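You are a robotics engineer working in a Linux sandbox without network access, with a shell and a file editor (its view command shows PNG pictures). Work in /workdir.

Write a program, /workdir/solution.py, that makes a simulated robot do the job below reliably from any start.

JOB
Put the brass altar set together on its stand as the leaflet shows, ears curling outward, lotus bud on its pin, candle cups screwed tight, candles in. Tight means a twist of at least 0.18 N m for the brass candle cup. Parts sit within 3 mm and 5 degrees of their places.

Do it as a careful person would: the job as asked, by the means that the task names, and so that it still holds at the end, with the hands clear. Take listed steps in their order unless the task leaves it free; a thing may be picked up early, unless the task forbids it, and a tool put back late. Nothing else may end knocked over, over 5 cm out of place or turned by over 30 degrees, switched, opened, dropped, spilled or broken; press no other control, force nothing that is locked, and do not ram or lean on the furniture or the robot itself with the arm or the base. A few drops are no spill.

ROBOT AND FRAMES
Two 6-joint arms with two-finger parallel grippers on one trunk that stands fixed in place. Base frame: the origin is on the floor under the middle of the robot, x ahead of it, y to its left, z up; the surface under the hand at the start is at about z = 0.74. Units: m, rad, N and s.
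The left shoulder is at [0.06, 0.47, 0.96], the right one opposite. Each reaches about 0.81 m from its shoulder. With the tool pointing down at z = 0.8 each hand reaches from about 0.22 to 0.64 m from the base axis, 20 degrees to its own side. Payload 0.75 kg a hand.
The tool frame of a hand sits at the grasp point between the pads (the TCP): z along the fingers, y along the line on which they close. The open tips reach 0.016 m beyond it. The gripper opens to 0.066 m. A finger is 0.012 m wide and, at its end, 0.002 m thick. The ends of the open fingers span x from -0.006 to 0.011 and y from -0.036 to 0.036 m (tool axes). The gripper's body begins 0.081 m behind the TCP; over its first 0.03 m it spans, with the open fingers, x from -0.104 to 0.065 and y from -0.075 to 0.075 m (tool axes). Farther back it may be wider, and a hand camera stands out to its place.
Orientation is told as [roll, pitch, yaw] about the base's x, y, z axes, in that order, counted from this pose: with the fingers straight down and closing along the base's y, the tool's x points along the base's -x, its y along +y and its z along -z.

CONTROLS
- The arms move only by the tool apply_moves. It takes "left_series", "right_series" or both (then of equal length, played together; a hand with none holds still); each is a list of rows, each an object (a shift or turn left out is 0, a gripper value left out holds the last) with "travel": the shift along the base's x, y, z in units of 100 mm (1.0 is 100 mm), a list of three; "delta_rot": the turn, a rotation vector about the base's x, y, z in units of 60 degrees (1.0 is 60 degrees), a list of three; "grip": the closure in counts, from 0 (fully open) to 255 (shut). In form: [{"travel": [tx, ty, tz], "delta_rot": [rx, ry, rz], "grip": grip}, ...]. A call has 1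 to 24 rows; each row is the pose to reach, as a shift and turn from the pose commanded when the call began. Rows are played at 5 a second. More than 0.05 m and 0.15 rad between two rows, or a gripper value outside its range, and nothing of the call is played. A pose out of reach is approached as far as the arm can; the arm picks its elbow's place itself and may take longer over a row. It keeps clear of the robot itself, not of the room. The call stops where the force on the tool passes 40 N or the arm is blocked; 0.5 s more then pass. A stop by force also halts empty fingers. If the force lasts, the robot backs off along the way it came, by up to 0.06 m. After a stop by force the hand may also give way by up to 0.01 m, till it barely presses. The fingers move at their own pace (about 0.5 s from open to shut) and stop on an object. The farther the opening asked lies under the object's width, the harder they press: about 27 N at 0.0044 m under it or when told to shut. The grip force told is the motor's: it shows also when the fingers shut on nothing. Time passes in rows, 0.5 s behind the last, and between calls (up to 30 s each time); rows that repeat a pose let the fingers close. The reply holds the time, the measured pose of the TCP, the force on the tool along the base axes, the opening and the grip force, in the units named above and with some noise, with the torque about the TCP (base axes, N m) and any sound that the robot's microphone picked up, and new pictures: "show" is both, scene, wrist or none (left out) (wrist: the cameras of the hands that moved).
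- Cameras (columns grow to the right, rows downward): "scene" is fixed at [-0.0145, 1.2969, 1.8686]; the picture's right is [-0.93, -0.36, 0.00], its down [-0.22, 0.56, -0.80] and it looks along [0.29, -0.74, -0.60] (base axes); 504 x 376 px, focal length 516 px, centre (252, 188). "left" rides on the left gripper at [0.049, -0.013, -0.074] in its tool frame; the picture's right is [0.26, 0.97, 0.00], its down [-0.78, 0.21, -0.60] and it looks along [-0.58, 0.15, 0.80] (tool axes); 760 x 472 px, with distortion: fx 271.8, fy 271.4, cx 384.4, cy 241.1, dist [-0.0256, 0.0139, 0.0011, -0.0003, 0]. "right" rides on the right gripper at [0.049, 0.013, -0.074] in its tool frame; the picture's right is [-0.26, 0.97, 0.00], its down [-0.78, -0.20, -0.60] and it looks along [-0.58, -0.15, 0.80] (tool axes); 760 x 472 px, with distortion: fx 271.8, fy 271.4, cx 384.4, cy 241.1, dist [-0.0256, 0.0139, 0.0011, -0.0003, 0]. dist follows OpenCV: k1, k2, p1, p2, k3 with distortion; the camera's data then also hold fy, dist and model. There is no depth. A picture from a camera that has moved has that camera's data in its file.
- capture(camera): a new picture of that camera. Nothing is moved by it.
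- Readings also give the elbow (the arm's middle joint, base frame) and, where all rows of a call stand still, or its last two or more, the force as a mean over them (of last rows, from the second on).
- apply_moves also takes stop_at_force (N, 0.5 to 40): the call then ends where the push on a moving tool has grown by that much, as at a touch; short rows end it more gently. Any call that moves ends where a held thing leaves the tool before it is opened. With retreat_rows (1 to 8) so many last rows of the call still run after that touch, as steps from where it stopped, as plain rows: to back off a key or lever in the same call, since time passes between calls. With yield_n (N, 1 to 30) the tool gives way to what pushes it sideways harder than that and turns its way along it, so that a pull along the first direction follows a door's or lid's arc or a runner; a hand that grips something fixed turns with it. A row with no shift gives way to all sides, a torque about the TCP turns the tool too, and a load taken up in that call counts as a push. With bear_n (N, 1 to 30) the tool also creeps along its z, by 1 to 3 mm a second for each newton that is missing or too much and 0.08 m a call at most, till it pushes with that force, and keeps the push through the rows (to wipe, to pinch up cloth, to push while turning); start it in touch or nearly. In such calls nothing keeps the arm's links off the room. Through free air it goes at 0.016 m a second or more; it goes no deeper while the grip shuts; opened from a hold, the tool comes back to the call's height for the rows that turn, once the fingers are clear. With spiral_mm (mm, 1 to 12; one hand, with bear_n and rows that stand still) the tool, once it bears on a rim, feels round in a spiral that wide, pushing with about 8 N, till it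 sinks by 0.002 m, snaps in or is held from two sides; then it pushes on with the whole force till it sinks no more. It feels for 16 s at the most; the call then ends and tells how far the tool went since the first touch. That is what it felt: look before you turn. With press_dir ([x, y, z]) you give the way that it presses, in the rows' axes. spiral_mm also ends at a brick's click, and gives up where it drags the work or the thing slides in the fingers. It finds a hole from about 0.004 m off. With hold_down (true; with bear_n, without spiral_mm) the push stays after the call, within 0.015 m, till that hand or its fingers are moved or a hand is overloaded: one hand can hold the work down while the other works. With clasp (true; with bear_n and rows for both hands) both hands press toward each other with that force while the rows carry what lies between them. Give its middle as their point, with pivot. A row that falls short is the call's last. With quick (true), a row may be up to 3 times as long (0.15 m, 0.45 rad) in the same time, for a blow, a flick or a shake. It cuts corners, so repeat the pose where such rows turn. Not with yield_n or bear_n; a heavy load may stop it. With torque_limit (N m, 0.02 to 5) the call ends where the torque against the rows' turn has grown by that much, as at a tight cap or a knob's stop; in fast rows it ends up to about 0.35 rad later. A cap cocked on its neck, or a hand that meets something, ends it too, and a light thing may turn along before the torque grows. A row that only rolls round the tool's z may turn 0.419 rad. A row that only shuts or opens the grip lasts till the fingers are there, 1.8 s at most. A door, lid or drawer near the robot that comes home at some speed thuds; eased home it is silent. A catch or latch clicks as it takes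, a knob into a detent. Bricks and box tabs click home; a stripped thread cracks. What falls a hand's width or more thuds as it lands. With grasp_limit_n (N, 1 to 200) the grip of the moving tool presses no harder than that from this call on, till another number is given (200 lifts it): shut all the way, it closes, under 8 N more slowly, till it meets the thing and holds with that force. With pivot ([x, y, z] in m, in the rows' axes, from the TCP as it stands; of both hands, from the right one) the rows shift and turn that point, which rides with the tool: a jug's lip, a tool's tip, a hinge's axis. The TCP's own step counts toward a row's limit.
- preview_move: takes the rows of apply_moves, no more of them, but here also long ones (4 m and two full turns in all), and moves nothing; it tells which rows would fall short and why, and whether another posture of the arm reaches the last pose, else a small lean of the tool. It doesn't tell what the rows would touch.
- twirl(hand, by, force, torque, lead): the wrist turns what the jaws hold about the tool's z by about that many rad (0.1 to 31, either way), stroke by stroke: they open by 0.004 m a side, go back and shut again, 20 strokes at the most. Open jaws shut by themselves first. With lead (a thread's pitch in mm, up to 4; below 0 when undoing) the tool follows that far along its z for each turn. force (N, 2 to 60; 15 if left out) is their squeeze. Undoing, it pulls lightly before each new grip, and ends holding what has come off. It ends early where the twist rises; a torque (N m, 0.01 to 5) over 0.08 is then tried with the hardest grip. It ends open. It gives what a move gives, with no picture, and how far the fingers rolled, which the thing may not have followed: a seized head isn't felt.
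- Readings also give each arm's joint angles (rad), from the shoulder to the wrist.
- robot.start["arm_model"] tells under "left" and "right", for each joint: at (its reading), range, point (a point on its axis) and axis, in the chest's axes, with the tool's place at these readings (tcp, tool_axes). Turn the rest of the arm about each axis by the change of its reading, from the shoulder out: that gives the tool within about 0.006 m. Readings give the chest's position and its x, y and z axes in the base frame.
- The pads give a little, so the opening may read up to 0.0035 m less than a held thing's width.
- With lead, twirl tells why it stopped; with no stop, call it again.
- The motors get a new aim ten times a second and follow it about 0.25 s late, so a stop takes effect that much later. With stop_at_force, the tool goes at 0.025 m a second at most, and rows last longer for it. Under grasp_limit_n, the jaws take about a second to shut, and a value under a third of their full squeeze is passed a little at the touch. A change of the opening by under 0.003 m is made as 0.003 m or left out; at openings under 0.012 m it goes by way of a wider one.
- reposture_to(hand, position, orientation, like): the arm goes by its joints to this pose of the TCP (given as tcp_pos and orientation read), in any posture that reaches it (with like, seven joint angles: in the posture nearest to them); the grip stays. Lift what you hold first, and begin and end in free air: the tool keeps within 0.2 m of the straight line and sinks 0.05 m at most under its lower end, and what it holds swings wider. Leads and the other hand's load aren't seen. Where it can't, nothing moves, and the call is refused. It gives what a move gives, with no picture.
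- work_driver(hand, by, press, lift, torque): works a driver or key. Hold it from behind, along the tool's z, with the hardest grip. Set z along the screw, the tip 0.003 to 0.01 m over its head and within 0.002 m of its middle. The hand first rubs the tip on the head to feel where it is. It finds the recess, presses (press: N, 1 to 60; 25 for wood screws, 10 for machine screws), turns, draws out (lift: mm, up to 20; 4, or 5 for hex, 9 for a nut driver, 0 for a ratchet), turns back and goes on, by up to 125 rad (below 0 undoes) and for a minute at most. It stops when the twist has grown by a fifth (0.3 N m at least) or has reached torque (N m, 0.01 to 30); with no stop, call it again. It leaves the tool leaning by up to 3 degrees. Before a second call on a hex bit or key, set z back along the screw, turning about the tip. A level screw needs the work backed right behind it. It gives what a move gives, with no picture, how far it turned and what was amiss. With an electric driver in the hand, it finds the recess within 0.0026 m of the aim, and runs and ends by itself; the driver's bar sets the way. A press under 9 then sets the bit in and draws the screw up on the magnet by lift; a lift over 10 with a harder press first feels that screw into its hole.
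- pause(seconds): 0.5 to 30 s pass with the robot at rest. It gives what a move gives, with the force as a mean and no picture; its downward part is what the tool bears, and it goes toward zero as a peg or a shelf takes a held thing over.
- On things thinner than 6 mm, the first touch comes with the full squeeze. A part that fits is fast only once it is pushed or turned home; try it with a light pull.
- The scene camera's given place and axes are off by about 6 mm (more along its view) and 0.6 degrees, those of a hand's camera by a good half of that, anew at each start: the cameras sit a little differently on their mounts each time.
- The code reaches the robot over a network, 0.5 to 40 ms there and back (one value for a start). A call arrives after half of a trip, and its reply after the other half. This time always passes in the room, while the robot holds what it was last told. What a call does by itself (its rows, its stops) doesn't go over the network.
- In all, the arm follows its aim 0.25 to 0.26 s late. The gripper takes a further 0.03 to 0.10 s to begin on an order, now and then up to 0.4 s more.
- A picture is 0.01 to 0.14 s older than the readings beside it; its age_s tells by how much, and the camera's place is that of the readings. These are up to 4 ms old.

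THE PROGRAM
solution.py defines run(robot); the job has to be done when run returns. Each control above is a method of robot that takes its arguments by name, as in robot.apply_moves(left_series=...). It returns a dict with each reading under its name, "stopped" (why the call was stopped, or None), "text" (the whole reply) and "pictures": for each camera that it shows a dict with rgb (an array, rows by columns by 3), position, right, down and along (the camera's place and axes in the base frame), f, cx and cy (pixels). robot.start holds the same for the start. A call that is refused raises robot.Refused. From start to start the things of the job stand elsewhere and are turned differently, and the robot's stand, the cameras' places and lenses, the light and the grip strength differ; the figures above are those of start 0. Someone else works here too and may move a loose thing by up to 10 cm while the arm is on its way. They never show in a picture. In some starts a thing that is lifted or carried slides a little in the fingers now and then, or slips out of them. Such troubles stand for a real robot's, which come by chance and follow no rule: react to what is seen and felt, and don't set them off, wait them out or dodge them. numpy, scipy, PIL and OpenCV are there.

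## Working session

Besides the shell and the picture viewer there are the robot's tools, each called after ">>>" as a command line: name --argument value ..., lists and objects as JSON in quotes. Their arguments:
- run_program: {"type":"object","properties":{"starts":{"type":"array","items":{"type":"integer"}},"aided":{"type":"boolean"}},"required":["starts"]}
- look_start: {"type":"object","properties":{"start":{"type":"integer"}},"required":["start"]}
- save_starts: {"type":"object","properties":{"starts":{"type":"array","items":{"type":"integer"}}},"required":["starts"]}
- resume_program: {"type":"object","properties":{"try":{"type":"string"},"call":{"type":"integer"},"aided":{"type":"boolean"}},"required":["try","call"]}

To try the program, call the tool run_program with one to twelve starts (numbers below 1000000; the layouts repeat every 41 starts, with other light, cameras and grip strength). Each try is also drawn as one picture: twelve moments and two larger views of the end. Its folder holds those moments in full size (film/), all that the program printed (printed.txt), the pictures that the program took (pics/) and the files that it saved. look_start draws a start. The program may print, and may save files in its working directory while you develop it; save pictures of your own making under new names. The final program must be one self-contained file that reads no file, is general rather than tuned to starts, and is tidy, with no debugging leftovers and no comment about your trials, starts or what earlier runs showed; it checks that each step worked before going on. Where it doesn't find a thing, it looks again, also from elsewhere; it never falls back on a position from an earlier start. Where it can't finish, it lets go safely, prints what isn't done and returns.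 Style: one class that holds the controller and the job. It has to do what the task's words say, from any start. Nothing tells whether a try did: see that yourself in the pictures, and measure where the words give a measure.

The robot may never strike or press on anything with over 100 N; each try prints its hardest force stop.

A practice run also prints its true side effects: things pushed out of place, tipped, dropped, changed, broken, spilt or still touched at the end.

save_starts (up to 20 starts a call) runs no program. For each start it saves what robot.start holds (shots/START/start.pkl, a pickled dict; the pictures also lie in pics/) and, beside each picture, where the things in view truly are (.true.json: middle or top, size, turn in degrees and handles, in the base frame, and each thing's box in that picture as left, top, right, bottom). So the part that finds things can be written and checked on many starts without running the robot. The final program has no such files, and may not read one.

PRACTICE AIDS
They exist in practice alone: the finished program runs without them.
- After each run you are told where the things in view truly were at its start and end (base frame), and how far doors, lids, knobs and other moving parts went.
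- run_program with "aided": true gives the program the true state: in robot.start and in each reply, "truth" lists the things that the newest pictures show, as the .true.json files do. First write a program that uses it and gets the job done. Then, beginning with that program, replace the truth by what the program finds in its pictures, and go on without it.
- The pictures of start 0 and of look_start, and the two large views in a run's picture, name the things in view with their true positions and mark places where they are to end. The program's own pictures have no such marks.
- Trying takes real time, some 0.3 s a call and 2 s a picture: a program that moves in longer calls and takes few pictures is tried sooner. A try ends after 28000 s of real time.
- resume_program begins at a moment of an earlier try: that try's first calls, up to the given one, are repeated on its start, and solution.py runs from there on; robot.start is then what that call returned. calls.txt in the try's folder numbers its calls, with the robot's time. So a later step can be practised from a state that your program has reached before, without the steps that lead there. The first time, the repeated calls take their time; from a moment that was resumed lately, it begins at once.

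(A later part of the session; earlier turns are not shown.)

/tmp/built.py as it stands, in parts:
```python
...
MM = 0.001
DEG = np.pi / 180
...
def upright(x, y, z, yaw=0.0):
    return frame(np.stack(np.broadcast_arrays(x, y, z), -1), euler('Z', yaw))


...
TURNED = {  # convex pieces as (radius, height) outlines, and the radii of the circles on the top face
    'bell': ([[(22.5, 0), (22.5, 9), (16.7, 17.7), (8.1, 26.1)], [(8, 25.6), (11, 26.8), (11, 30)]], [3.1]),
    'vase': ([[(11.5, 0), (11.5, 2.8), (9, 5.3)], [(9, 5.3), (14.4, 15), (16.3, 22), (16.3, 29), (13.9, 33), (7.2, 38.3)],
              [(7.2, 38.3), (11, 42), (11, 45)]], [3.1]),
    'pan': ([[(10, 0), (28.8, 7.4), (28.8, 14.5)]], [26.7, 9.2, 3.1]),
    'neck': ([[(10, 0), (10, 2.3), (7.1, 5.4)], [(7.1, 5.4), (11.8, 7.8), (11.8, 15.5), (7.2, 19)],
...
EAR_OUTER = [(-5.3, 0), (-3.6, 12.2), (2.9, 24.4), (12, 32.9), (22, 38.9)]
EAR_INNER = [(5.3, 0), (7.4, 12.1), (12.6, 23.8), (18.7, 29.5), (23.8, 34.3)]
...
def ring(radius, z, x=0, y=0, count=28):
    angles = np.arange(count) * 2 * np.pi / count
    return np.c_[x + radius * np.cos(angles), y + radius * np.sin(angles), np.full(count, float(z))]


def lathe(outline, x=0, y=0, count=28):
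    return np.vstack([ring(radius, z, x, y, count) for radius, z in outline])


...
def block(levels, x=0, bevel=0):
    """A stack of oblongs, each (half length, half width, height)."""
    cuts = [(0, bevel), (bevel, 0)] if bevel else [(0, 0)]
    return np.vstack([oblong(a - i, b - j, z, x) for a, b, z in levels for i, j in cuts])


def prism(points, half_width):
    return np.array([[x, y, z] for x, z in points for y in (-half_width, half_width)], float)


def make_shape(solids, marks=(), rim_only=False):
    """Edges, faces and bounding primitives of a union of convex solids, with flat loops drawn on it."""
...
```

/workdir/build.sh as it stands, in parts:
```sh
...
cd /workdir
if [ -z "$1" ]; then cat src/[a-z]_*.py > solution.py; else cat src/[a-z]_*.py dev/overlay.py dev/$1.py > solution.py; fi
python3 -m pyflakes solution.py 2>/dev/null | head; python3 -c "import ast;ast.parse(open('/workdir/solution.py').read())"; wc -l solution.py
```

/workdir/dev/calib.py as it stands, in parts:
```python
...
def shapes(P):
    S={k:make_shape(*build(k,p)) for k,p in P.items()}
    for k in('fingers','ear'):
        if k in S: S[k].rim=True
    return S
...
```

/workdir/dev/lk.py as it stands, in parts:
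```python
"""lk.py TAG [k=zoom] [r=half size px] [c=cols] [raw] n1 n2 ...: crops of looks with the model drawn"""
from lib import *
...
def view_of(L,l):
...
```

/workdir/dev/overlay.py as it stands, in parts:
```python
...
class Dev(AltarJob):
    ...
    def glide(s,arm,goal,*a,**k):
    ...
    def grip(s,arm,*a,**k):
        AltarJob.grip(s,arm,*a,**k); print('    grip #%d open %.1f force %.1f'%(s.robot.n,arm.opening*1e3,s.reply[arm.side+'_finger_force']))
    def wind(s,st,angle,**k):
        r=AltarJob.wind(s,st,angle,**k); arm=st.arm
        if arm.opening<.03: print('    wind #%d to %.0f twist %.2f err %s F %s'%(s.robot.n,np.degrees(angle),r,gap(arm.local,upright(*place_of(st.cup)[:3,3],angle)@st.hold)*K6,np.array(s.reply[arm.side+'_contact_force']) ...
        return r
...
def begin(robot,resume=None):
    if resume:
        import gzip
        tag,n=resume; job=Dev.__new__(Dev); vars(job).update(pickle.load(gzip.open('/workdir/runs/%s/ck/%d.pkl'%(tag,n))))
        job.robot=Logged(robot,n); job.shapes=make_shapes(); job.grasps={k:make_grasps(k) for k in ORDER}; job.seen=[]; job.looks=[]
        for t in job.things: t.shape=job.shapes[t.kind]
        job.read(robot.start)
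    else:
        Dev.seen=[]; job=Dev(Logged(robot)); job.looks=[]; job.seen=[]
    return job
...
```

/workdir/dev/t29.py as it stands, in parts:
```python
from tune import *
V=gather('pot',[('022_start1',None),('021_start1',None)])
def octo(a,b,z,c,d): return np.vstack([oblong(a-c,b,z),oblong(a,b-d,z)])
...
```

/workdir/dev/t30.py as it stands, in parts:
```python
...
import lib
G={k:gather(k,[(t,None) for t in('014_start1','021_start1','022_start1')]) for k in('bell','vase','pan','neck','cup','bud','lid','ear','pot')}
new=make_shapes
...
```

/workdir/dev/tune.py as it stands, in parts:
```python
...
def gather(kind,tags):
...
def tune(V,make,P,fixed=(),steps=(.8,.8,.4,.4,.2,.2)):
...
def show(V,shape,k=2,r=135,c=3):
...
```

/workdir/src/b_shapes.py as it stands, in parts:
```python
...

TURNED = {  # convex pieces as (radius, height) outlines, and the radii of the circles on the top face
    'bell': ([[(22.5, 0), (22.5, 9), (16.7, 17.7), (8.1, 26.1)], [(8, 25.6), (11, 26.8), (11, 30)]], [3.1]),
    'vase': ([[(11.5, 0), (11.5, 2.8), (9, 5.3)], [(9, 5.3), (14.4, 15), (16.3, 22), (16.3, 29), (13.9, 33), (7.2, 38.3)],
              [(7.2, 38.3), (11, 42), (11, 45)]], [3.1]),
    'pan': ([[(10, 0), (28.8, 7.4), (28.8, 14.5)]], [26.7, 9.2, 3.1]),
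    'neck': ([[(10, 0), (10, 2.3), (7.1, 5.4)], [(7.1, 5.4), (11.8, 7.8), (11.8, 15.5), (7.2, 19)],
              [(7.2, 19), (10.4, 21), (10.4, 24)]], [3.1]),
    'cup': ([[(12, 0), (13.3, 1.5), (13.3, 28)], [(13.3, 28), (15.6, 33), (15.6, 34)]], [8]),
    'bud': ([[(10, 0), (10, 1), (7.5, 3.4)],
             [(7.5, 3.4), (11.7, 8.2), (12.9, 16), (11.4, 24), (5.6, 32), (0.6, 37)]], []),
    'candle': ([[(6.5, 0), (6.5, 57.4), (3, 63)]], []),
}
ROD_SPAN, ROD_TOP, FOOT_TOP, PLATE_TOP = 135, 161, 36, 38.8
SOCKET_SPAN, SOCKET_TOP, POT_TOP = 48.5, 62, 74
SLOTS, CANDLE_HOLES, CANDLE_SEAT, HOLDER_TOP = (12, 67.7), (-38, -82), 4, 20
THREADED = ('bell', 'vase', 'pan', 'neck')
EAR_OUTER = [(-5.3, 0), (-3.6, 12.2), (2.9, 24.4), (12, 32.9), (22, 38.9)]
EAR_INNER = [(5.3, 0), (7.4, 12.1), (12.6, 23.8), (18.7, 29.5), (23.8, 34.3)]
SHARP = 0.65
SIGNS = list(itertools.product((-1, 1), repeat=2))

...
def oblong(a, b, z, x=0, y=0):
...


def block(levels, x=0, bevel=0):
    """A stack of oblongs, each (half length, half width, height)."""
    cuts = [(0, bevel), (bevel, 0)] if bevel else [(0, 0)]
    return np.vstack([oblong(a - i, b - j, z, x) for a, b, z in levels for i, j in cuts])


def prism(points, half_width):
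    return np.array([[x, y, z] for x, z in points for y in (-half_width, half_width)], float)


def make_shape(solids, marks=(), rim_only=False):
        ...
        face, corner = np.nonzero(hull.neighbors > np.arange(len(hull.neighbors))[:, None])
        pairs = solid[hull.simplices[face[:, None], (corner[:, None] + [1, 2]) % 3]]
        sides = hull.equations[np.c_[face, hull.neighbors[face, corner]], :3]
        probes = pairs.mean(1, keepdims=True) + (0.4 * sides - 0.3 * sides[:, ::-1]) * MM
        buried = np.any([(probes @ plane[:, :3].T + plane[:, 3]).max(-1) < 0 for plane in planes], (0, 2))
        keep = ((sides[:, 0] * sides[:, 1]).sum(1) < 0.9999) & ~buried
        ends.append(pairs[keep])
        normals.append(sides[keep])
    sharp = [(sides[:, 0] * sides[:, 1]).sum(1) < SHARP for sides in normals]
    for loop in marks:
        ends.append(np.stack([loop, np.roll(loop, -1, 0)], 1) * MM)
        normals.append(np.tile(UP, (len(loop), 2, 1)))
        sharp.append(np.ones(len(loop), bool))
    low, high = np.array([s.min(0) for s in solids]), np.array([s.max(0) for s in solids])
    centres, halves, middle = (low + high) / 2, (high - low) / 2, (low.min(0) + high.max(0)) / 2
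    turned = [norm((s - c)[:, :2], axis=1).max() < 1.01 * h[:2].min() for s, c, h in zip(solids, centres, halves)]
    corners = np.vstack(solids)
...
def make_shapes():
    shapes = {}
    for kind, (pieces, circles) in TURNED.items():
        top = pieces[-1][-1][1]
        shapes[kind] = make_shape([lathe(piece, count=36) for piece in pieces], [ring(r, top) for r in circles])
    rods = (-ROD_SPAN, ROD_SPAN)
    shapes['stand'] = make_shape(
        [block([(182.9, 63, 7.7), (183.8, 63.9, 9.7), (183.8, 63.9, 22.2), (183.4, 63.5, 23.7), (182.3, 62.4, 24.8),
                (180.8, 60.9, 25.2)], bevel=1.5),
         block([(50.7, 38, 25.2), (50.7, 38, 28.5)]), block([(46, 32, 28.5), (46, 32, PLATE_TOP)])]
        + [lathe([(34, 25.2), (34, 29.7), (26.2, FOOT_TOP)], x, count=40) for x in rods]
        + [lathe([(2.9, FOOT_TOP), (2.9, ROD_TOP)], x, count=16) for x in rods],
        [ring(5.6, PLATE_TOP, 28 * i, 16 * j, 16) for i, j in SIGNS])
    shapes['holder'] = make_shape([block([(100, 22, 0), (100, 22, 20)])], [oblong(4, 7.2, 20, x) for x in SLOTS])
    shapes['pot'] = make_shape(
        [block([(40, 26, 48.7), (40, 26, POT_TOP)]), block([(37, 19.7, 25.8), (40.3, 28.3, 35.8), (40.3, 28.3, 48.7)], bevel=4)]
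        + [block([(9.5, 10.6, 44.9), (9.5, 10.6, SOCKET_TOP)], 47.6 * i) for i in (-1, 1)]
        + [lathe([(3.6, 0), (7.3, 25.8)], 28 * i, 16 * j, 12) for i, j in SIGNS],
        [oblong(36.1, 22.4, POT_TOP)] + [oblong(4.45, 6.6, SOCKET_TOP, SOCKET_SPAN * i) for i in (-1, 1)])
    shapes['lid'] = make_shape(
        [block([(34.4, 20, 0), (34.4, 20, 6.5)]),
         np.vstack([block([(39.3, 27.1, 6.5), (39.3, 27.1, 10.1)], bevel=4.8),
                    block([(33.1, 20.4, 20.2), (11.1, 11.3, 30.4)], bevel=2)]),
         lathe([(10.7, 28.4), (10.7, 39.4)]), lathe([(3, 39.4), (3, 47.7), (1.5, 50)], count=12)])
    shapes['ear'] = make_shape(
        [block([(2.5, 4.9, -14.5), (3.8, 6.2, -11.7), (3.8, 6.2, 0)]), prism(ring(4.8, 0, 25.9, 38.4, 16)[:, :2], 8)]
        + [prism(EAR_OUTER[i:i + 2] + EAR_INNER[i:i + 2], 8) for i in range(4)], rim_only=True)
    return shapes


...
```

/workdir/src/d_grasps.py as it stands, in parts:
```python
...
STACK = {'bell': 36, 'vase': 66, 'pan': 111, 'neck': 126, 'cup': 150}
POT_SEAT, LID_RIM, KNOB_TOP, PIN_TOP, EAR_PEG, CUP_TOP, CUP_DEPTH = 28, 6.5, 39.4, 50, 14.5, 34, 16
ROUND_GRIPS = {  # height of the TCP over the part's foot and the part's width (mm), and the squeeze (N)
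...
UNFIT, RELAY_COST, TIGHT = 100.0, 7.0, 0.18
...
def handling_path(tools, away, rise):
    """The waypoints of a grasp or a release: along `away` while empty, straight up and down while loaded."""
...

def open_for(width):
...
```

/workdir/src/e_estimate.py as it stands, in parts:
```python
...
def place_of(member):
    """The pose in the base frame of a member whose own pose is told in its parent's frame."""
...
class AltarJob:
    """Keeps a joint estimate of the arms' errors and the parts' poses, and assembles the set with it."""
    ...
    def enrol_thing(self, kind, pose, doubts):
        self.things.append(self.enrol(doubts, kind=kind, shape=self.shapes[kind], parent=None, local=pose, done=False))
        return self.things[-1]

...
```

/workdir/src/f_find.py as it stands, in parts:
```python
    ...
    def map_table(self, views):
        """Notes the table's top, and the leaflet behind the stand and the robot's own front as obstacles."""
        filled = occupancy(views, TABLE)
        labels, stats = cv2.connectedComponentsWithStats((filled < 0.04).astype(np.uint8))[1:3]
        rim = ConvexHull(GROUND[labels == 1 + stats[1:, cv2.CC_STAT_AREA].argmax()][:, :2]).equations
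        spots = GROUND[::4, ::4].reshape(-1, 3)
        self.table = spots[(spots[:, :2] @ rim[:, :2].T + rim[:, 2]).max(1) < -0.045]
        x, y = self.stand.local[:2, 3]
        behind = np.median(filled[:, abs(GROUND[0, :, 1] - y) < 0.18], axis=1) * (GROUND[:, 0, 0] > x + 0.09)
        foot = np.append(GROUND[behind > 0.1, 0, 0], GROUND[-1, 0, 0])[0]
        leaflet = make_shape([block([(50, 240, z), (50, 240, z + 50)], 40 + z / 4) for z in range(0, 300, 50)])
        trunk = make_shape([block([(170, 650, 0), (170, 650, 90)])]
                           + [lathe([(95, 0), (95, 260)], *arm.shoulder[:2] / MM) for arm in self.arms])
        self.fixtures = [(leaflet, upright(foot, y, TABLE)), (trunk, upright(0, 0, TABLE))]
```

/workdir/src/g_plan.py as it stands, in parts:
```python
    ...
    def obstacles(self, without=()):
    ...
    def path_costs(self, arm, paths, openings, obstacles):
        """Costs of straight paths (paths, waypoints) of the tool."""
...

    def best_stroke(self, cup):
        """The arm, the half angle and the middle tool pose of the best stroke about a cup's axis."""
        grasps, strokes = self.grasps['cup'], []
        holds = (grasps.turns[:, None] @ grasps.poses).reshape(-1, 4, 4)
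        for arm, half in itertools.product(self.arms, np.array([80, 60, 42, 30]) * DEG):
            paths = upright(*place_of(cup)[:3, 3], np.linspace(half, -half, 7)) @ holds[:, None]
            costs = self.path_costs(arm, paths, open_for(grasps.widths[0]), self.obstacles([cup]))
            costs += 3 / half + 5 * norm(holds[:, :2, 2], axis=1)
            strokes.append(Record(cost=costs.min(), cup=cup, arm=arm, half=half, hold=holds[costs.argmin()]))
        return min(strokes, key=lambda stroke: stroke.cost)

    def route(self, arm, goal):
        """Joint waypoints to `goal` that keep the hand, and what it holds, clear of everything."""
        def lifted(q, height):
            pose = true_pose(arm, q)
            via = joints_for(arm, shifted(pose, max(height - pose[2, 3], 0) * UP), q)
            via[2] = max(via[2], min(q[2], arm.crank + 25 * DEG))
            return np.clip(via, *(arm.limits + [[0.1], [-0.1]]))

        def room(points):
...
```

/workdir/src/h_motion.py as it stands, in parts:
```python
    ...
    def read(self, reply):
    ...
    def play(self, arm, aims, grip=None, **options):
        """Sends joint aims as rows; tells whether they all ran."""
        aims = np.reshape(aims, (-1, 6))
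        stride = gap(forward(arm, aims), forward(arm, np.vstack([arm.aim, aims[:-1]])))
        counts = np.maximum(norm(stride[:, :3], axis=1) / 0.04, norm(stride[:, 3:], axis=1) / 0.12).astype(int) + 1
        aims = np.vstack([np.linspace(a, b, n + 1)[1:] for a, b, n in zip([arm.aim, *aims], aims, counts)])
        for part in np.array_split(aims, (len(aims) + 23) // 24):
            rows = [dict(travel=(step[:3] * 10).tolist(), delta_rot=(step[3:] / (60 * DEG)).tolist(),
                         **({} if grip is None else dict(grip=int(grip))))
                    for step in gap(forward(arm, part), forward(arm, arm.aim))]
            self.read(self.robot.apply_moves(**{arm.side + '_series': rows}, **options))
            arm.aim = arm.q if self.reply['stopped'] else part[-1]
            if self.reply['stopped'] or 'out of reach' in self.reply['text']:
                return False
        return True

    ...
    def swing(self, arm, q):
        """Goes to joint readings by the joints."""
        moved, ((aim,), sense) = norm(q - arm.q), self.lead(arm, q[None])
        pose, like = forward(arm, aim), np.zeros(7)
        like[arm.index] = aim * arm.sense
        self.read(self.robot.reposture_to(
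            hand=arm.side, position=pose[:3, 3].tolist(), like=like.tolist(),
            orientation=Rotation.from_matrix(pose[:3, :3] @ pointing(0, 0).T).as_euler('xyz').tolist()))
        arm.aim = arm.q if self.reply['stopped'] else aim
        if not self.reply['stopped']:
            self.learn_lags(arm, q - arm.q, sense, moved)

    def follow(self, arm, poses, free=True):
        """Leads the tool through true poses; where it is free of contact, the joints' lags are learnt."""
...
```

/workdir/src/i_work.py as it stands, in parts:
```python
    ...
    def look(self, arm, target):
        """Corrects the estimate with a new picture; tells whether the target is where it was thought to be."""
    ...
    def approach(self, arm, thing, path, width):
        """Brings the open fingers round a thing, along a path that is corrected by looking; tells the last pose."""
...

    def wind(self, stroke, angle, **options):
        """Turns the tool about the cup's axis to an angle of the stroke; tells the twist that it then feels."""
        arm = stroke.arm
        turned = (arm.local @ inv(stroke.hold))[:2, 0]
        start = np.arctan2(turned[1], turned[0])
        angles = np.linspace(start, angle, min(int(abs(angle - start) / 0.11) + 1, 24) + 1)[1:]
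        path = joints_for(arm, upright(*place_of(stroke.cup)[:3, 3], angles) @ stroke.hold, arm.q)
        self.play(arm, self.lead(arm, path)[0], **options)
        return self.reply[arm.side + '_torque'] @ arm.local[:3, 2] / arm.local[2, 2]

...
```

View /workdir/dev/v/a.png

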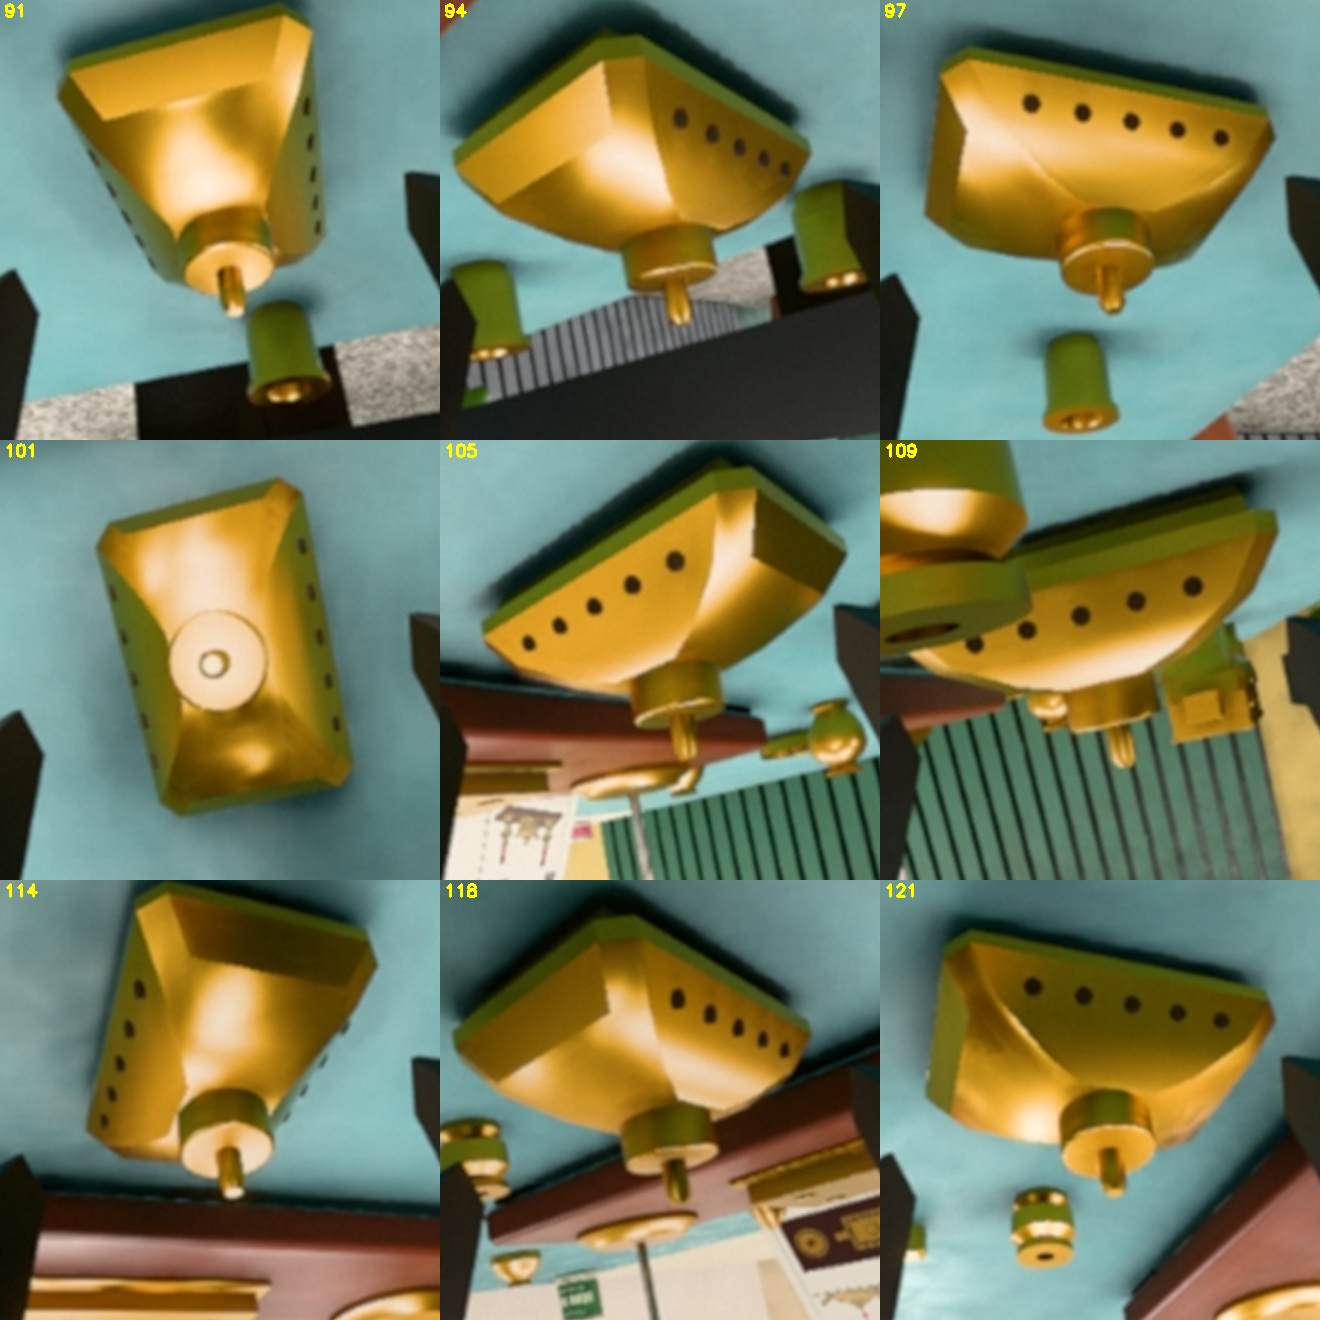

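```bash
cd /workdir/dev && cat > t31.py <<'E'
from tune import *
TG=[(t,None) for t in('014_start1','021_start1','022_start1')]
what=sys.argv[1:]
if 'lid' in what:
  V=gather('lid',TG)
  def make(p):
    return make_shape([block([(p.pa,p.pb,0),(p.pa,p.pb,p.z1+.5)]),
         np.vstack([block([(p.a,p.b,p.z1),(p.a,p.b,p.z2)],bevel=p.v),block([(p.a2,p.b2,p.z3)],bevel=p.v2),block([(p.a3,p.b3,p.z4)],bevel=p.v3),block([(p.a4,p.b4,p.z5)],bevel=2)]),
         lathe([(p.r,27),(p.r,p.k)]),lathe([(p.q,p.k),(p.q,p.q1),(p.q2,p.top)],count=12)])
  P=tune(V,make,dict(pa=34.4,pb=20,z1=6.5,z2=10.1,a=39.5,b=27,v=4.8,a2=34,b2=21.5,z3=20,v2=4.5,a3=22,b3=14.5,z4=27,v3=3.5,a4=11,b4=9,z5=30.4,r=10.7,k=39.4,q=3,q1=47.7,q2=1.5,top=50)); show([V[i] for i in(0,1,3,4,5,7)],make(Record(**P)),2.2,100)
if 'ear' in what:
  V=gather('ear',TG)
  def make(p):
    O=[(getattr(p,'ox%d'%i),getattr(p,'oz%d'%i) if i else p.z0) for i in range(5)]; I=[(getattr(p,'ix%d'%i),getattr(p,'iz%d'%i) if i else p.z0) for i in range(5)]
    return make_shape([block([(p.t0,p.t1,-p.peg),(p.pa,p.pb,-p.p1),(p.pa,p.pb,p.z0)]),prism(ring(p.r,0,p.cx,p.cz,16)[:,:2],p.w2)]+[prism(O[i:i+2]+I[i:i+2],p.w) for i in range(4)],rim_only=True)
  P=dict(z0=0,t0=2.5,t1=4.9,peg=14.5,pa=3.8,pb=6.2,p1=11.7,r=4.8,cx=25.9,cz=38.4,w=8,w2=8)
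  for i in range(5):
    P['ox%d'%i]=EAR_OUTER[i][0]; P['ix%d'%i]=EAR_INNER[i][0]
    if i: P['oz%d'%i]=EAR_OUTER[i][1]; P['iz%d'%i]=EAR_INNER[i][1]
  P=tune(V,make,P,fixed=('z0',),steps=(.4,.4,.2,.2)); show([V[i] for i in(0,2,4,6,8,10)],make(Record(**P)),3.5,60)
for kind in [k for k in what if k in TURNED]:
  V=gather(kind,TG)[:14]; pieces,circles=TURNED[kind]; pts=sorted({pt for pc in pieces for pt in pc},key=lambda p:p[1]); top=pieces[-1][-1][1]
  def make(p):
    d=vars(p); return make_shape([lathe([(d['r%d'%pts.index(pt)],d['z%d'%pts.index(pt)]) for pt in pc],count=36) for pc in pieces],[ring(d['c%d'%i],top) for i in range(len(circles))])
  P={}
  for i,(r,z) in enumerate(pts): P['r%d'%i]=r; P['z%d'%i]=z
  for i,c in enumerate(circles): P['c%d'%i]=c
  print(kind,pts,circles); P=tune(V,make,P,fixed=('z0','z%d'%(len(pts)-1)),steps=(.4,.4,.2,.2))
E
export OMP_NUM_THREADS=1; (python3 t31.py bell vase pan neck cup bud > /tmp/o1 &  python3 t31.py ear | tail -2; cp v/a.png v/b.png; python3 t31.py lid | tail -2; wait; grep -v "^0.4\|^0.2" /tmp/o1; grep -B1 "^{" /tmp/o1 | grep "^0.2")
```

```text
0.2 0.426 [0.65 0.7  0.71 0.52 0.49 0.72 0.55 0.69 0.7  0.67 0.49 0.66]
{'z0': 0.0, 't0': 3.1, 't1': 4.9, 'peg': 14.5, 'pa': 3.8, 'pb': 6.0, 'p1': 11.9, 'r': 4.8, 'cx': 25.9, 'cz': 38.4, 'w': 7.6, 'w2': 8.0, 'ox0': -5.3, 'ix0': 5.5, 'ox1': -3.6, 'ix1': 7.4, 'oz1': 11.6, 'iz1': 12.1, 'ox2': 2.5, 'ix2': 12.6, 'oz2': 23.6, 'iz2': 23.8, 'ox3': 12.0, 'ix3': 18.5, 'oz3': 32.9, 'iz3': 29.3, 'ox4': 22.0, 'ix4': 23.8, 'oz4': 38.9, 'iz4': 34.5}
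0.2 0.763 [0.58 0.56 0.71 0.67 0.64 0.48 0.58 0.56 0.7 ]
{'pa': 36.0, 'pb': 18.8, 'z1': 5.9, 'z2': 11.1, 'a': 39.5, 'b': 26.6, 'v': 5.2, 'a2': 33.8, 'b2': 21.3, 'z3': 20.0, 'v2': 4.5, 'a3': 22.4, 'b3': 14.5, 'z4': 27.0, 'v3': 5.3, 'a4': 9.2, 'b4': 9.8, 'z5': 30.4, 'r': 10.7, 'k': 39.4, 'q': 2.4, 'q1': 48.5, 'q2': 2.3, 'top': 50.8}
bell [(22.5, 0), (22.5, 9), (16.7, 17.7), (8, 25.6), (8.1, 26.1), (11, 26.8), (11, 30)] [3.1]
[0.49 0.49 0.51 0.49 0.48 0.47 0.49 0.56 0.46 0.51 0.48 0.5  0.5  0.48]
{'r0': 22.5, 'z0': 0.0, 'r1': 23.3, 'z1': 8.2, 'r2': 18.1, 'z2': 17.3, 'r3': 9.4, 'z3': 25.6, 'r4': 8.1, 'z4': 26.1, 'r5': 10.4, 'z5': 26.8, 'r6': 11.0, 'z6': 30.0, 'c0': 3.9}
vase [(11.5, 0), (11.5, 2.8), (9, 5.3), (14.4, 15), (16.3, 22), (16.3, 29), (13.9, 33), (7.2, 38.3), (11, 42), (11, 45)] [3.1]
[0.57 0.57 0.56 0.49 0.51 0.49 0.49 0.5  0.47 0.47 0.57 0.63 0.54 0.44]
{'r0': 11.5, 'z0': 0.0, 'r1': 11.9, 'z1': 1.2, 'r2': 9.6, 'z2': 4.9, 'r3': 14.8, 'z3': 14.4, 'r4': 16.3, 'z4': 22.8, 'r5': 16.3, 'z5': 28.6, 'r6': 13.9, 'z6': 33.0, 'r7': 7.2, 'z7': 39.1, 'r8': 10.2, 'z8': 42.0, 'r9': 11.0, 'z9': 45.0, 'c0': 2.9}
pan [(10, 0), (28.8, 7.4), (28.8, 14.5)] [26.7, 9.2, 3.1]
[0.39 0.47 0.46 0.5  0.49 0.49 0.53 0.53 0.57 0.55 0.45 0.42 0.5 ]
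{'r0': 11.6, 'z0': 0.0, 'r1': 28.8, 'z1': 8.4, 'r2': 28.8, 'z2': 14.5, 'c0': 26.5, 'c1': 9.0, 'c2': 3.1}
neck [(10, 0), (10, 2.3), (7.1, 5.4), (11.8, 7.8), (11.8, 15.5), (7.2, 19), (10.4, 21), (10.4, 24)] [3.1]
[0.5  0.53 0.59 0.52 0.53 0.54 0.56 0.54 0.56 0.5  0.51 0.55 0.65 0.6 ]
{'r0': 10.0, 'z0': 0.0, 'r1': 10.4, 'z1': 3.1, 'r2': 7.1, 'z2': 5.2, 'r3': 11.0, 'z3': 7.8, 'r4': 11.8, 'z4': 15.9, 'r5': 7.2, 'z5': 19.8, 'r6': 10.4, 'z6': 21.0, 'r7': 10.4, 'z7': 24.0, 'c0': 2.5}
cup [(12, 0), (13.3, 1.5), (13.3, 28), (15.6, 33), (15.6, 34)] [8]
[0.46 0.56 0.6  0.5  0.53 0.68 0.63 0.51 0.64 0.41 0.46 0.54 0.62 0.64]
{'r0': 12.2, 'z0': 0.0, 'r1': 13.1, 'z1': 1.3, 'r2': 12.3, 'z2': 28.2, 'r3': 15.6, 'z3': 33.2, 'r4': 15.4, 'z4': 34.0, 'c0': 8.2}
bud [(10, 0), (10, 1), (7.5, 3.4), (11.7, 8.2), (12.9, 16), (11.4, 24), (5.6, 32), (0.6, 37)] []
[0.67 0.62 0.65 0.64]
{'r0': 9.8, 'z0': 0.0, 'r1': 10.4, 'z1': 1.0, 'r2': 8.3, 'z2': 3.4, 'r3': 11.3, 'z3': 8.2, 'r4': 12.5, 'z4': 16.0, 'r5': 11.4, 'z5': 23.6, 'r6': 5.6, 'z6': 32.0, 'r7': 0.8, 'z7': 37.0}
0.2 0.836 [0.63 0.62 0.6  0.66 0.58 0.61 0.61 0.5  0.62 0.68 0.65 0.62 0.63 0.63]
0.2 1.013 [0.62 0.65 0.62 0.61 0.62 0.62 0.61 0.61 0.64 0.53 0.65 0.69 0.67 0.56]
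0.2 1.268 [0.46 0.54 0.5  0.53 0.55 0.54 0.56 0.54 0.6  0.55 0.52 0.52 0.51]
0.2 0.696 [0.53 0.55 0.62 0.58 0.59 0.59 0.6  0.61 0.61 0.55 0.61 0.51 0.63 0.59]
0.2 0.764 [0.5  0.57 0.63 0.59 0.58 0.65 0.58 0.56 0.64 0.42 0.44 0.5  0.59 0.61]
0.2 0.171 [0.74 0.7  0.73 0.73]
```

```bash
cd /workdir && python3 - <<'E'
p='src/b_shapes.py'; s=open(p).read()
old=s[s.index("TURNED = {"):s.index("ROD_SPAN,")]
new='''TURNED = {  # convex pieces as (radius, height) outlines, and the radii of the circles on the top face
    'bell': ([[(22.8, 0), (23.1, 8.4), (18, 17.3), (9.2, 25.7)], [(9.2, 25.7), (10.6, 26.8), (10.9, 30)]], [3.5]),
    'vase': ([[(11.5, 0), (11.8, 1.5), (9.5, 4.9)], [(9.5, 4.9), (14.8, 14.4), (16.4, 22.8), (16.3, 28.6), (13.9, 33), (7.2, 39)],
              [(7.2, 39), (10.4, 42), (11, 45)]], [3.1]),
    'pan': ([[(11.4, 0), (28.8, 8.3), (28.8, 14.5)]], [26.5, 9, 3.1]),
    'neck': ([[(10, 0), (10.4, 3), (7.1, 5.2)], [(7.1, 5.2), (11.1, 7.8), (11.8, 15.9), (7.2, 19.7)],
              [(7.2, 19.7), (10.4, 21), (10.4, 24)]], [3]),
    'cup': ([[(12.2, 0), (13.1, 1.4), (13, 28)], [(13, 28), (15.6, 33.1), (15.5, 34)]], [8.1]),
    'bud': ([[(9.8, 0), (10.3, 1), (8.2, 3.4)],
             [(8.2, 3.4), (11.4, 8.2), (12.6, 16), (11.4, 23.6), (5.6, 32), (0.8, 37)]], []),
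    'candle': ([[(6.5, 0), (6.5, 57.4), (3, 63)]], []),
}
'''
s=s.replace(old,new)
s=s.replace("SOCKET_SPAN, SOCKET_TOP, POT_TOP = 48.5, 62, 74","SOCKET_SPAN, SOCKET_TOP, POT_TOP = 48.6, 62, 74")
s=s.replace("EAR_OUTER = [(-5.3, 0), (-3.6, 12.2), (2.9, 24.4),","EAR_OUTER = [(-5.3, 0), (-3.6, 11.6), (2.5, 23.6),").replace("EAR_INNER = [(5.3, 0), (7.4, 12.1), (12.6, 23.8), (18.7, 29.5), (23.8, 34.3)]","EAR_INNER = [(5.4, 0), (7.4, 12.1), (12.6, 23.8), (18.5, 29.3), (23.8, 34.5)]")
old=s[s.index("def block("):s.index("def prism(")]
new='''def block(levels, x=0, y=0):
    """A stack of oblongs, each (half length, half width, height) and, if its corners are cut, by how much."""
    return np.vstack([oblong(a - i, b - j, z, x, y) for a, b, z, *cut in levels
                      for i, j in ([(0, *cut), (*cut, 0)] if cut else [(0, 0)])])


'''
s=s.replace(old,new)
s=s.replace('''block([(182.9, 63, 7.7), (183.8, 63.9, 9.7), (183.8, 63.9, 22.2), (183.4, 63.5, 23.7), (182.3, 62.4, 24.8),
                (180.8, 60.9, 25.2)], bevel=1.5),''','''block([(183.8 - inset, 63.9 - inset, z, 1.5)
                for inset, z in ((0.9, 7.7), (0, 9.7), (0, 22.2), (0.4, 23.7), (1.5, 24.8), (3, 25.2))]),''')
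old=s[s.index("    shapes['pot'] ="):s.index("    return shapes")]
new='''    shapes['pot'] = make_shape(
        [block([(40, 26, 47), (40, 26, POT_TOP)]), block([(35.2, 22, 25.8, 3.6), (41.5, 28, 37.6, 5.8), (42, 27.9, 48.1, 5.8)])]
        + [block([(41, 0.7, 71), (41, 0.7, 73.8)], 0, 26.5 * i) for i in (-1, 1)]
        + [block([(9.8, 10.7, 45), (9.8, 10.7, SOCKET_TOP)], 47 * i) for i in (-1, 1)]
        + [lathe(piece, 28 * i, 16 * j, 12) for i, j in SIGNS
           for piece in ([(3.6, 0), (4.4, 9.6)], [(4.4, 9.6), (6.6, 21.5), (7.3, 25.8)])],
        [oblong(36.1, 21.7, POT_TOP)] + [oblong(4.5, 6.4, SOCKET_TOP, SOCKET_SPAN * i) for i in (-1, 1)])
    shapes['lid'] = make_shape(
        [block([(35.2, 19.8, 0), (35.2, 19.8, 6.5)]),
         block([(39.5, 26.6, 6, 5.2), (39.5, 26.6, 11.1, 5.2), (33.8, 21.3, 20, 4.5), (22.4, 14.5, 27, 5.3), (9.5, 9.5, 30.4, 2)]),
         lathe([(10.7, 27), (10.7, 39.4)]), lathe([(2.6, 39.4), (2.6, 48.5), (2, 50.3)], count=12)])
    shapes['ear'] = make_shape(
        [block([(3, 4.9, -14.5), (3.8, 6, -11.9), (3.8, 6, 0)]), prism(ring(4.8, 0, 25.9, 38.4, 16)[:, :2], 8)]
        + [prism(EAR_OUTER[i:i + 2] + EAR_INNER[i:i + 2], 7.7) for i in range(4)], rim_only=True)
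'''
s=s.replace(old,new).replace("SHARP = 0.65\n","").replace("< SHARP for","< 0.65 for")
open(p,'w').write(s)
p='src/d_grasps.py'; s=open(p).read()
s=s.replace("= 28, 6.5, 39.4, 50,","= 28, 6, 39.4, 50,"); open(p,'w').write(s)
p='src/f_find.py'; s=open(p).read()
s=s.replace("block([(170, 650, 0), (170, 650, 90)])","block([(186, 650, 0), (186, 650, 104)])"); open(p,'w').write(s)
p='src/h_motion.py'; s=open(p).read()
s=s.replace("arm.aim = arm.q if self.reply['stopped'] else part[-1]","arm.aim = arm.q + arm.lags[:, 0] if self.reply['stopped'] else part[-1]")
s=s.replace("arm.aim = arm.q if self.reply['stopped'] else aim","arm.aim = arm.q + arm.lags[:, 0] if self.reply['stopped'] else aim"); open(p,'w').write(s)

p='src/g_plan.py'; s=open(p).read()
old=s[s.index("    def best_stroke("):s.index("    def route(")]
new='''    def best_stroke(self, cup):
        """The arm, the half angle and the middle tool pose of the best stroke about a cup's axis."""
        grasps, strokes, place = self.grasps['cup'], [], place_of(cup)[:3, 3]
        holds = (grasps.turns[:, None] @ grasps.poses).reshape(-1, 4, 4)
        entries = handling_path(upright(*place) @ holds, -holds[:, :3, 2], 0)[:, :3]
        for arm, half in itertools.product(self.arms, np.array([110, 80, 60, 42, 30]) * DEG):
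            sweeps = upright(*place, np.linspace(half, -half, 7)) @ holds[:, None]
            costs = np.max([self.path_costs(arm, paths, open_for(grasps.widths[0]), self.obstacles([cup]))
                            for paths in (entries, sweeps)], 0) + 3 / half + 5 * norm(holds[:, :2, 2], axis=1)
            i = costs.argmin()
            strokes.append(Record(cost=costs[i], cup=cup, arm=arm, half=half, hold=holds[i], path=entries[i]))
        return min(strokes, key=lambda stroke: stroke.cost)

'''
s=s.replace(old,new); open(p,'w').write(s)

p='src/i_work.py'; s=open(p).read()
old=s[s.index("    def wind("):]
new='''    def wind(self, stroke, start, end):
        """Turns the tool about the cup's axis from one angle of the stroke to another; tells the twist then felt."""
        arm, angles = stroke.arm, np.linspace(start, end, int(abs(end - start) / 0.11) + 2)[1:]
        self.follow(arm, upright(*place_of(stroke.cup)[:3, 3], angles) @ stroke.hold, free=end > start)
        return self.reply[arm.side + '_torque'] @ arm.local[:3, 2] / arm.local[2, 2]

    def screw(self, cup):
        """Runs a cup down its thread stroke by stroke, in small steps once the twist rises, until it is tight."""
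        stroke, width = self.best_stroke(cup), self.grasps['cup'].widths[0]
        arm, angle, turned, strained, twists = stroke.arm, 0.0, 0.0, 0.0, [0.04]
        self.approach(arm, cup, stroke.path, width)
        while turned < 7 * 2 * np.pi and cup.twist < 1.5 * TIGHT and (cup.twist < 1.15 * TIGHT or strained < 60 * DEG):
            if turned == 0 or angle < 3 * DEG - stroke.half:
                self.grip(arm, open_for(width))
                self.wind(stroke, angle, stroke.half)
                self.grip(arm, 0)
                angle = stroke.half
            rising = max(twists[-3:]) - np.median(twists) > 0.07
            step = min((7 if rising else 28) * DEG, angle + stroke.half)
            twists.append(self.wind(stroke, angle, angle - step))
            angle, turned, strained = angle - step, turned + step, (strained + step) * rising
            cup.twist = max(twists[-8:]) - np.median(twists) if turned > 2 * np.pi else 0.0
        self.grip(arm, open_for(width))
        self.wind(stroke, angle, 0)
        self.glide(arm, stroke.path[0])
        self.look(arm, cup)
'''
s=s.replace(old,new); open(p,'w').write(s)
p='src/e_estimate.py'; s=open(p).read()
s=s.replace("parent=None, local=pose, done=False))","parent=None, local=pose, done=False,\n                                      twist=0.0))"); open(p,'w').write(s)
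p='dev/overlay.py'; s=open(p).read()
s=s.replace("def wind(s,st,angle,**k):\n        r=AltarJob.wind(s,st,angle,**k)","def wind(s,st,a0,angle,**k):\n        r=AltarJob.wind(s,st,a0,angle,**k)")
s=s.replace("for t in job.things: t.shape=job.shapes[t.kind]","for t in job.things: t.shape=job.shapes[t.kind]; vars(t).setdefault('twist',0.0)\n        job.fixtures[1]=(make_shape([block([(186, 650, 0), (186, 650, 104)])]+[lathe([(95, 0), (95, 260)], *arm.shoulder[:2] / MM) for arm in job.arms]),job.fixtures[1][1])")
open(p,'w').write(s)
E
grep -n "bevel" src/*.py; ./build.sh e10
```

```text
1424 solution.py
```

>>> resume_program --try "014_start1" --call 538 --aided true

```text
start 1: the program ran to its end; ended at 784 s after 159 calls; force stops 0; side effects: none; picture: runs/023_start1/film.png
truly, at the start (base frame, m): brass bell piece middle [0.553, 0.244, 0.755], turned -31.0 degrees; brass vase piece middle [0.395, -0.309, 0.763], turned -50.0 degrees; brass drip pan middle [0.462, 0.276, 0.747], turned 14.0 degrees; brass neck piece middle [0.588, -0.033, 0.752], turned -19.0 degrees; red altar candle middle [0.245, -0.249, 0.775], turned -84.0 degrees; brass censer ear middle [0.283, -0.175, 0.748], turned -76.0 degrees; brass bell piece middle [0.575, -0.406, 0.755], turned 80.0 degrees; brass vase piece middle [0.4, 0.201, 0.763], turned -72.0 degrees; brass drip pan middle [0.492, -0.437, 0.747], turned 70.0 degrees; brass neck piece middle [0.35, -0.133, 0.752], turned 5.0 degrees; red altar candle middle [0.249, -0.293, 0.775], turned -84.0 degrees; brass censer ear middle [0.262, -0.412, 0.774], turned -84.0 degrees; brass censer pot middle [0.295, 0.257, 0.777], turned -76.0 degrees; brass censer lid middle [0.342, -0.045, 0.765],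 turned 0.0 degrees; brass lotus bud middle [0.592, -0.153, 0.758], turned 1.0 degrees; brass candle cup middle [0.316, 0.063, 0.757], turned -166.0 degrees
truly, at the end (base frame, m): brass bell piece middle [0.482, 0.094, 0.791], turned 14.0 degrees; brass vase piece middle [0.481, -0.175, 0.828], turned 17.0 degrees; brass drip pan middle [0.482, 0.094, 0.858], turned -9.0 degrees; brass neck piece middle [0.481, -0.175, 0.878], turned -36.0 degrees; red altar candle middle [0.245, -0.249, 0.775], turned -84.0 degrees; brass censer ear middle [0.283, -0.175, 0.748], turned -76.0 degrees; brass bell piece middle [0.48, -0.175, 0.791], turned 116.0 degrees; brass vase piece middle [0.482, 0.094, 0.828], turned -76.0 degrees; brass drip pan middle [0.481, -0.175, 0.858], turned 144.0 degrees; brass neck piece middle [0.482, 0.095, 0.878], turned -20.0 degrees; red altar candle middle [0.249, -0.293, 0.775], turned -84.0 degrees; brass censer ear middle [0.262, -0.412, 0.774], turned -84.0 degrees; brass censer pot middle [0.295, 0.257, 0.777], turned -76.0 degrees; brass censer lid middle [0.342, -0.045, 0.765], turned 0.0 degrees; brass lotus bud middle [0.592, -0.153, 0.758], turned 1.0 degrees; brass candle cup middle [0.482, 0.095, 0.907], turned -155.0 degrees
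d #674 to -60 twist 0.07 err [ 0.7  1.9 -0.1  0.2 -0.   0.5] F [-5.5  5.1  0.5]
    wind #675 to -67 twist 0.09 err [ 0.6  1.9 -0.2  0.4 -0.1  0.3] F [-2.6  2.9 -0.4]
    wind #676 to -74 twist 0.12 err [ 0.8  1.9 -0.3  0.2  0.   0.6] F [-7.4  5.6  0.7]
    wind #677 to -80 twist 0.13 err [ 1.   1.7 -0.4  0.4  0.1  0.9] F [-8.1  5.5  0.9]
    grip #678 open 47.4 force 0.2
    grip #681 open 26.2 force 32.7
    wind #682 to 73 twist 0.16 err [-0.3  0.7 -0.4  0.   0.2  1.2] F [ 6.5 -6.4  0.1]
    wind #683 to 66 twist 0.23 err [-0.2  0.8 -0.4 -0.   0.3  1.3] F [ 3.8 -4.9  1.3]
    wind #684 to 59 twist 0.24 err [-0.1  0.9 -0.4 -0.1  0.4  1.7] F [ 1.7 -4.1 -0.1]
    wind #685 to 52 twist 0.33 err [ 0.2  1.  -0.4  0.2  0.4  2.4] F [ 2.  -3.6  0.8]
    grip #686 open 47.4 force 0.1
    glide #688 z 225.8 err [ 1.  -0.   0.5  0.3  0.1 -0.3] F [ 1.  -0.4 -2.4] lags -1.33/0.97 -0.27/0.27
  look #689 cup sup 0.48 n182 sur 4.5 step [ 0.1  0.5 -2.4 -0.2 -0.6 -0. ] | stand 0.66 1.1 | at [478.2  89.4 153. ] lean 0.1 true [482.  95.] z[150. 184.] tilt 0 yaw -155.0 
twist 0.3283375891228575
CK #689 t=774 cup
PICK cup right at [238.3 -52.8] cost 0.4 tilt 22 head 135 -> seat [ 473.9 -180.6]
    swing #690 left q [  0 -15 100   0  75   0] miss [-0.   1.2  0.1 -0.1  0.1 -0.2]
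    swing #691 left q [  0 -15 100   0  75   0] miss [-0.1 -0.3 -0.2  0.   0.2 -0.1]
    swing #692 right q [ 28   8 100  14  61 -50] miss [-0.1 -0.1 -0.1  0.1  0.3 -0.3]
    swing #693 right q [  56   29  101   27   46 -100] miss [-0.2 -0.1  0.1  0.1  0.2 -0. ]
    swing #694 right q [  56   29  101   27   46 -100] miss [ 0.  -0.1  0.1  0.  -0.4  0.1]
    grip #695 open 46.7 force 0.1
    glide #696 z 73.0 err [ 1.  -0.3 -0.4 -0.  -0.  -0. ] F [ 1.6  1.7 -0.9] lags -1.02/0.78 -0.45/0.45
  look #697 cup sup 0.32 n171 sur 2.2 step [ 0.7  0.4 -1.  -0.5 -0.4  0. ] | stand 0.53 0.9 | at [238.3 -52.8  -0. ] lean 0.0 true [482.  95.] z[150. 184.] tilt 0 yaw -155.0 
Traceback (most recent call last):
  File "solution.py", line 1420, in run
    job.checkpoint(kind); m=job.next_move(kind); job.pick(m); job.put(m)
                                                 ~~~~~~~~^^^
  File "solution.py", line 1399, in pick
    return AltarJob.pick(s,m)
           ~~~~~~~~~~~~~^^^^^
  File "solution.py", line 1244, in pick
    grasp = self.approach(arm, thing, move.path, width)
  File "solution.py", line 1236, in approach
    raise RuntimeError(f'a {thing.kind} is not where it was')
RuntimeError: a cup is not where it was
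```

```bash
cd /workdir && grep -c wind runs/023_start1/printed.txt && grep "wind" runs/023_start1/printed.txt | awk '{printf "%s:%s ", $4, $6}'; echo; cd dev && python3 lk.py 023_start1 k=4 r=55 c=2 both 697 && echo ok
```

```text
61
52:-0.05 24:0.01 -4:-0.00 -32:-0.05 -60:0.00 -80:0.03 52:0.01 24:-0.02 -4:-0.05 -32:-0.03 -60:-0.04 -80:-0.00 52:-0.01 24:0.05 -4:-0.02 -32:-0.02 -60:0.05 -80:0.04 52:0.01 24:0.05 -4:-0.01 -32:0.02 -60:0.02 -80:0.07 52:-0.00 45:0.06 17:0.01 -11:-0.03 -39:-0.00 -67:-0.01 -80:0.03 52:-0.02 24:0.04 -4:0.00 -32:-0.02 -60:-0.04 -80:0.03 52:0.03 24:-0.03 -4:0.01 -32:0.03 -60:-0.04 -80:-0.02 52:0.04 24:-0.02 -4:-0.02 -32:0.01 -60:-0.02 -80:0.01 52:-0.01 24:-0.02 -4:-0.07 -32:-0.02 -60:0.07 -67:0.09 -74:0.12 -80:0.13 73:0.16 66:0.23 59:0.24 52:0.33 
ok
```

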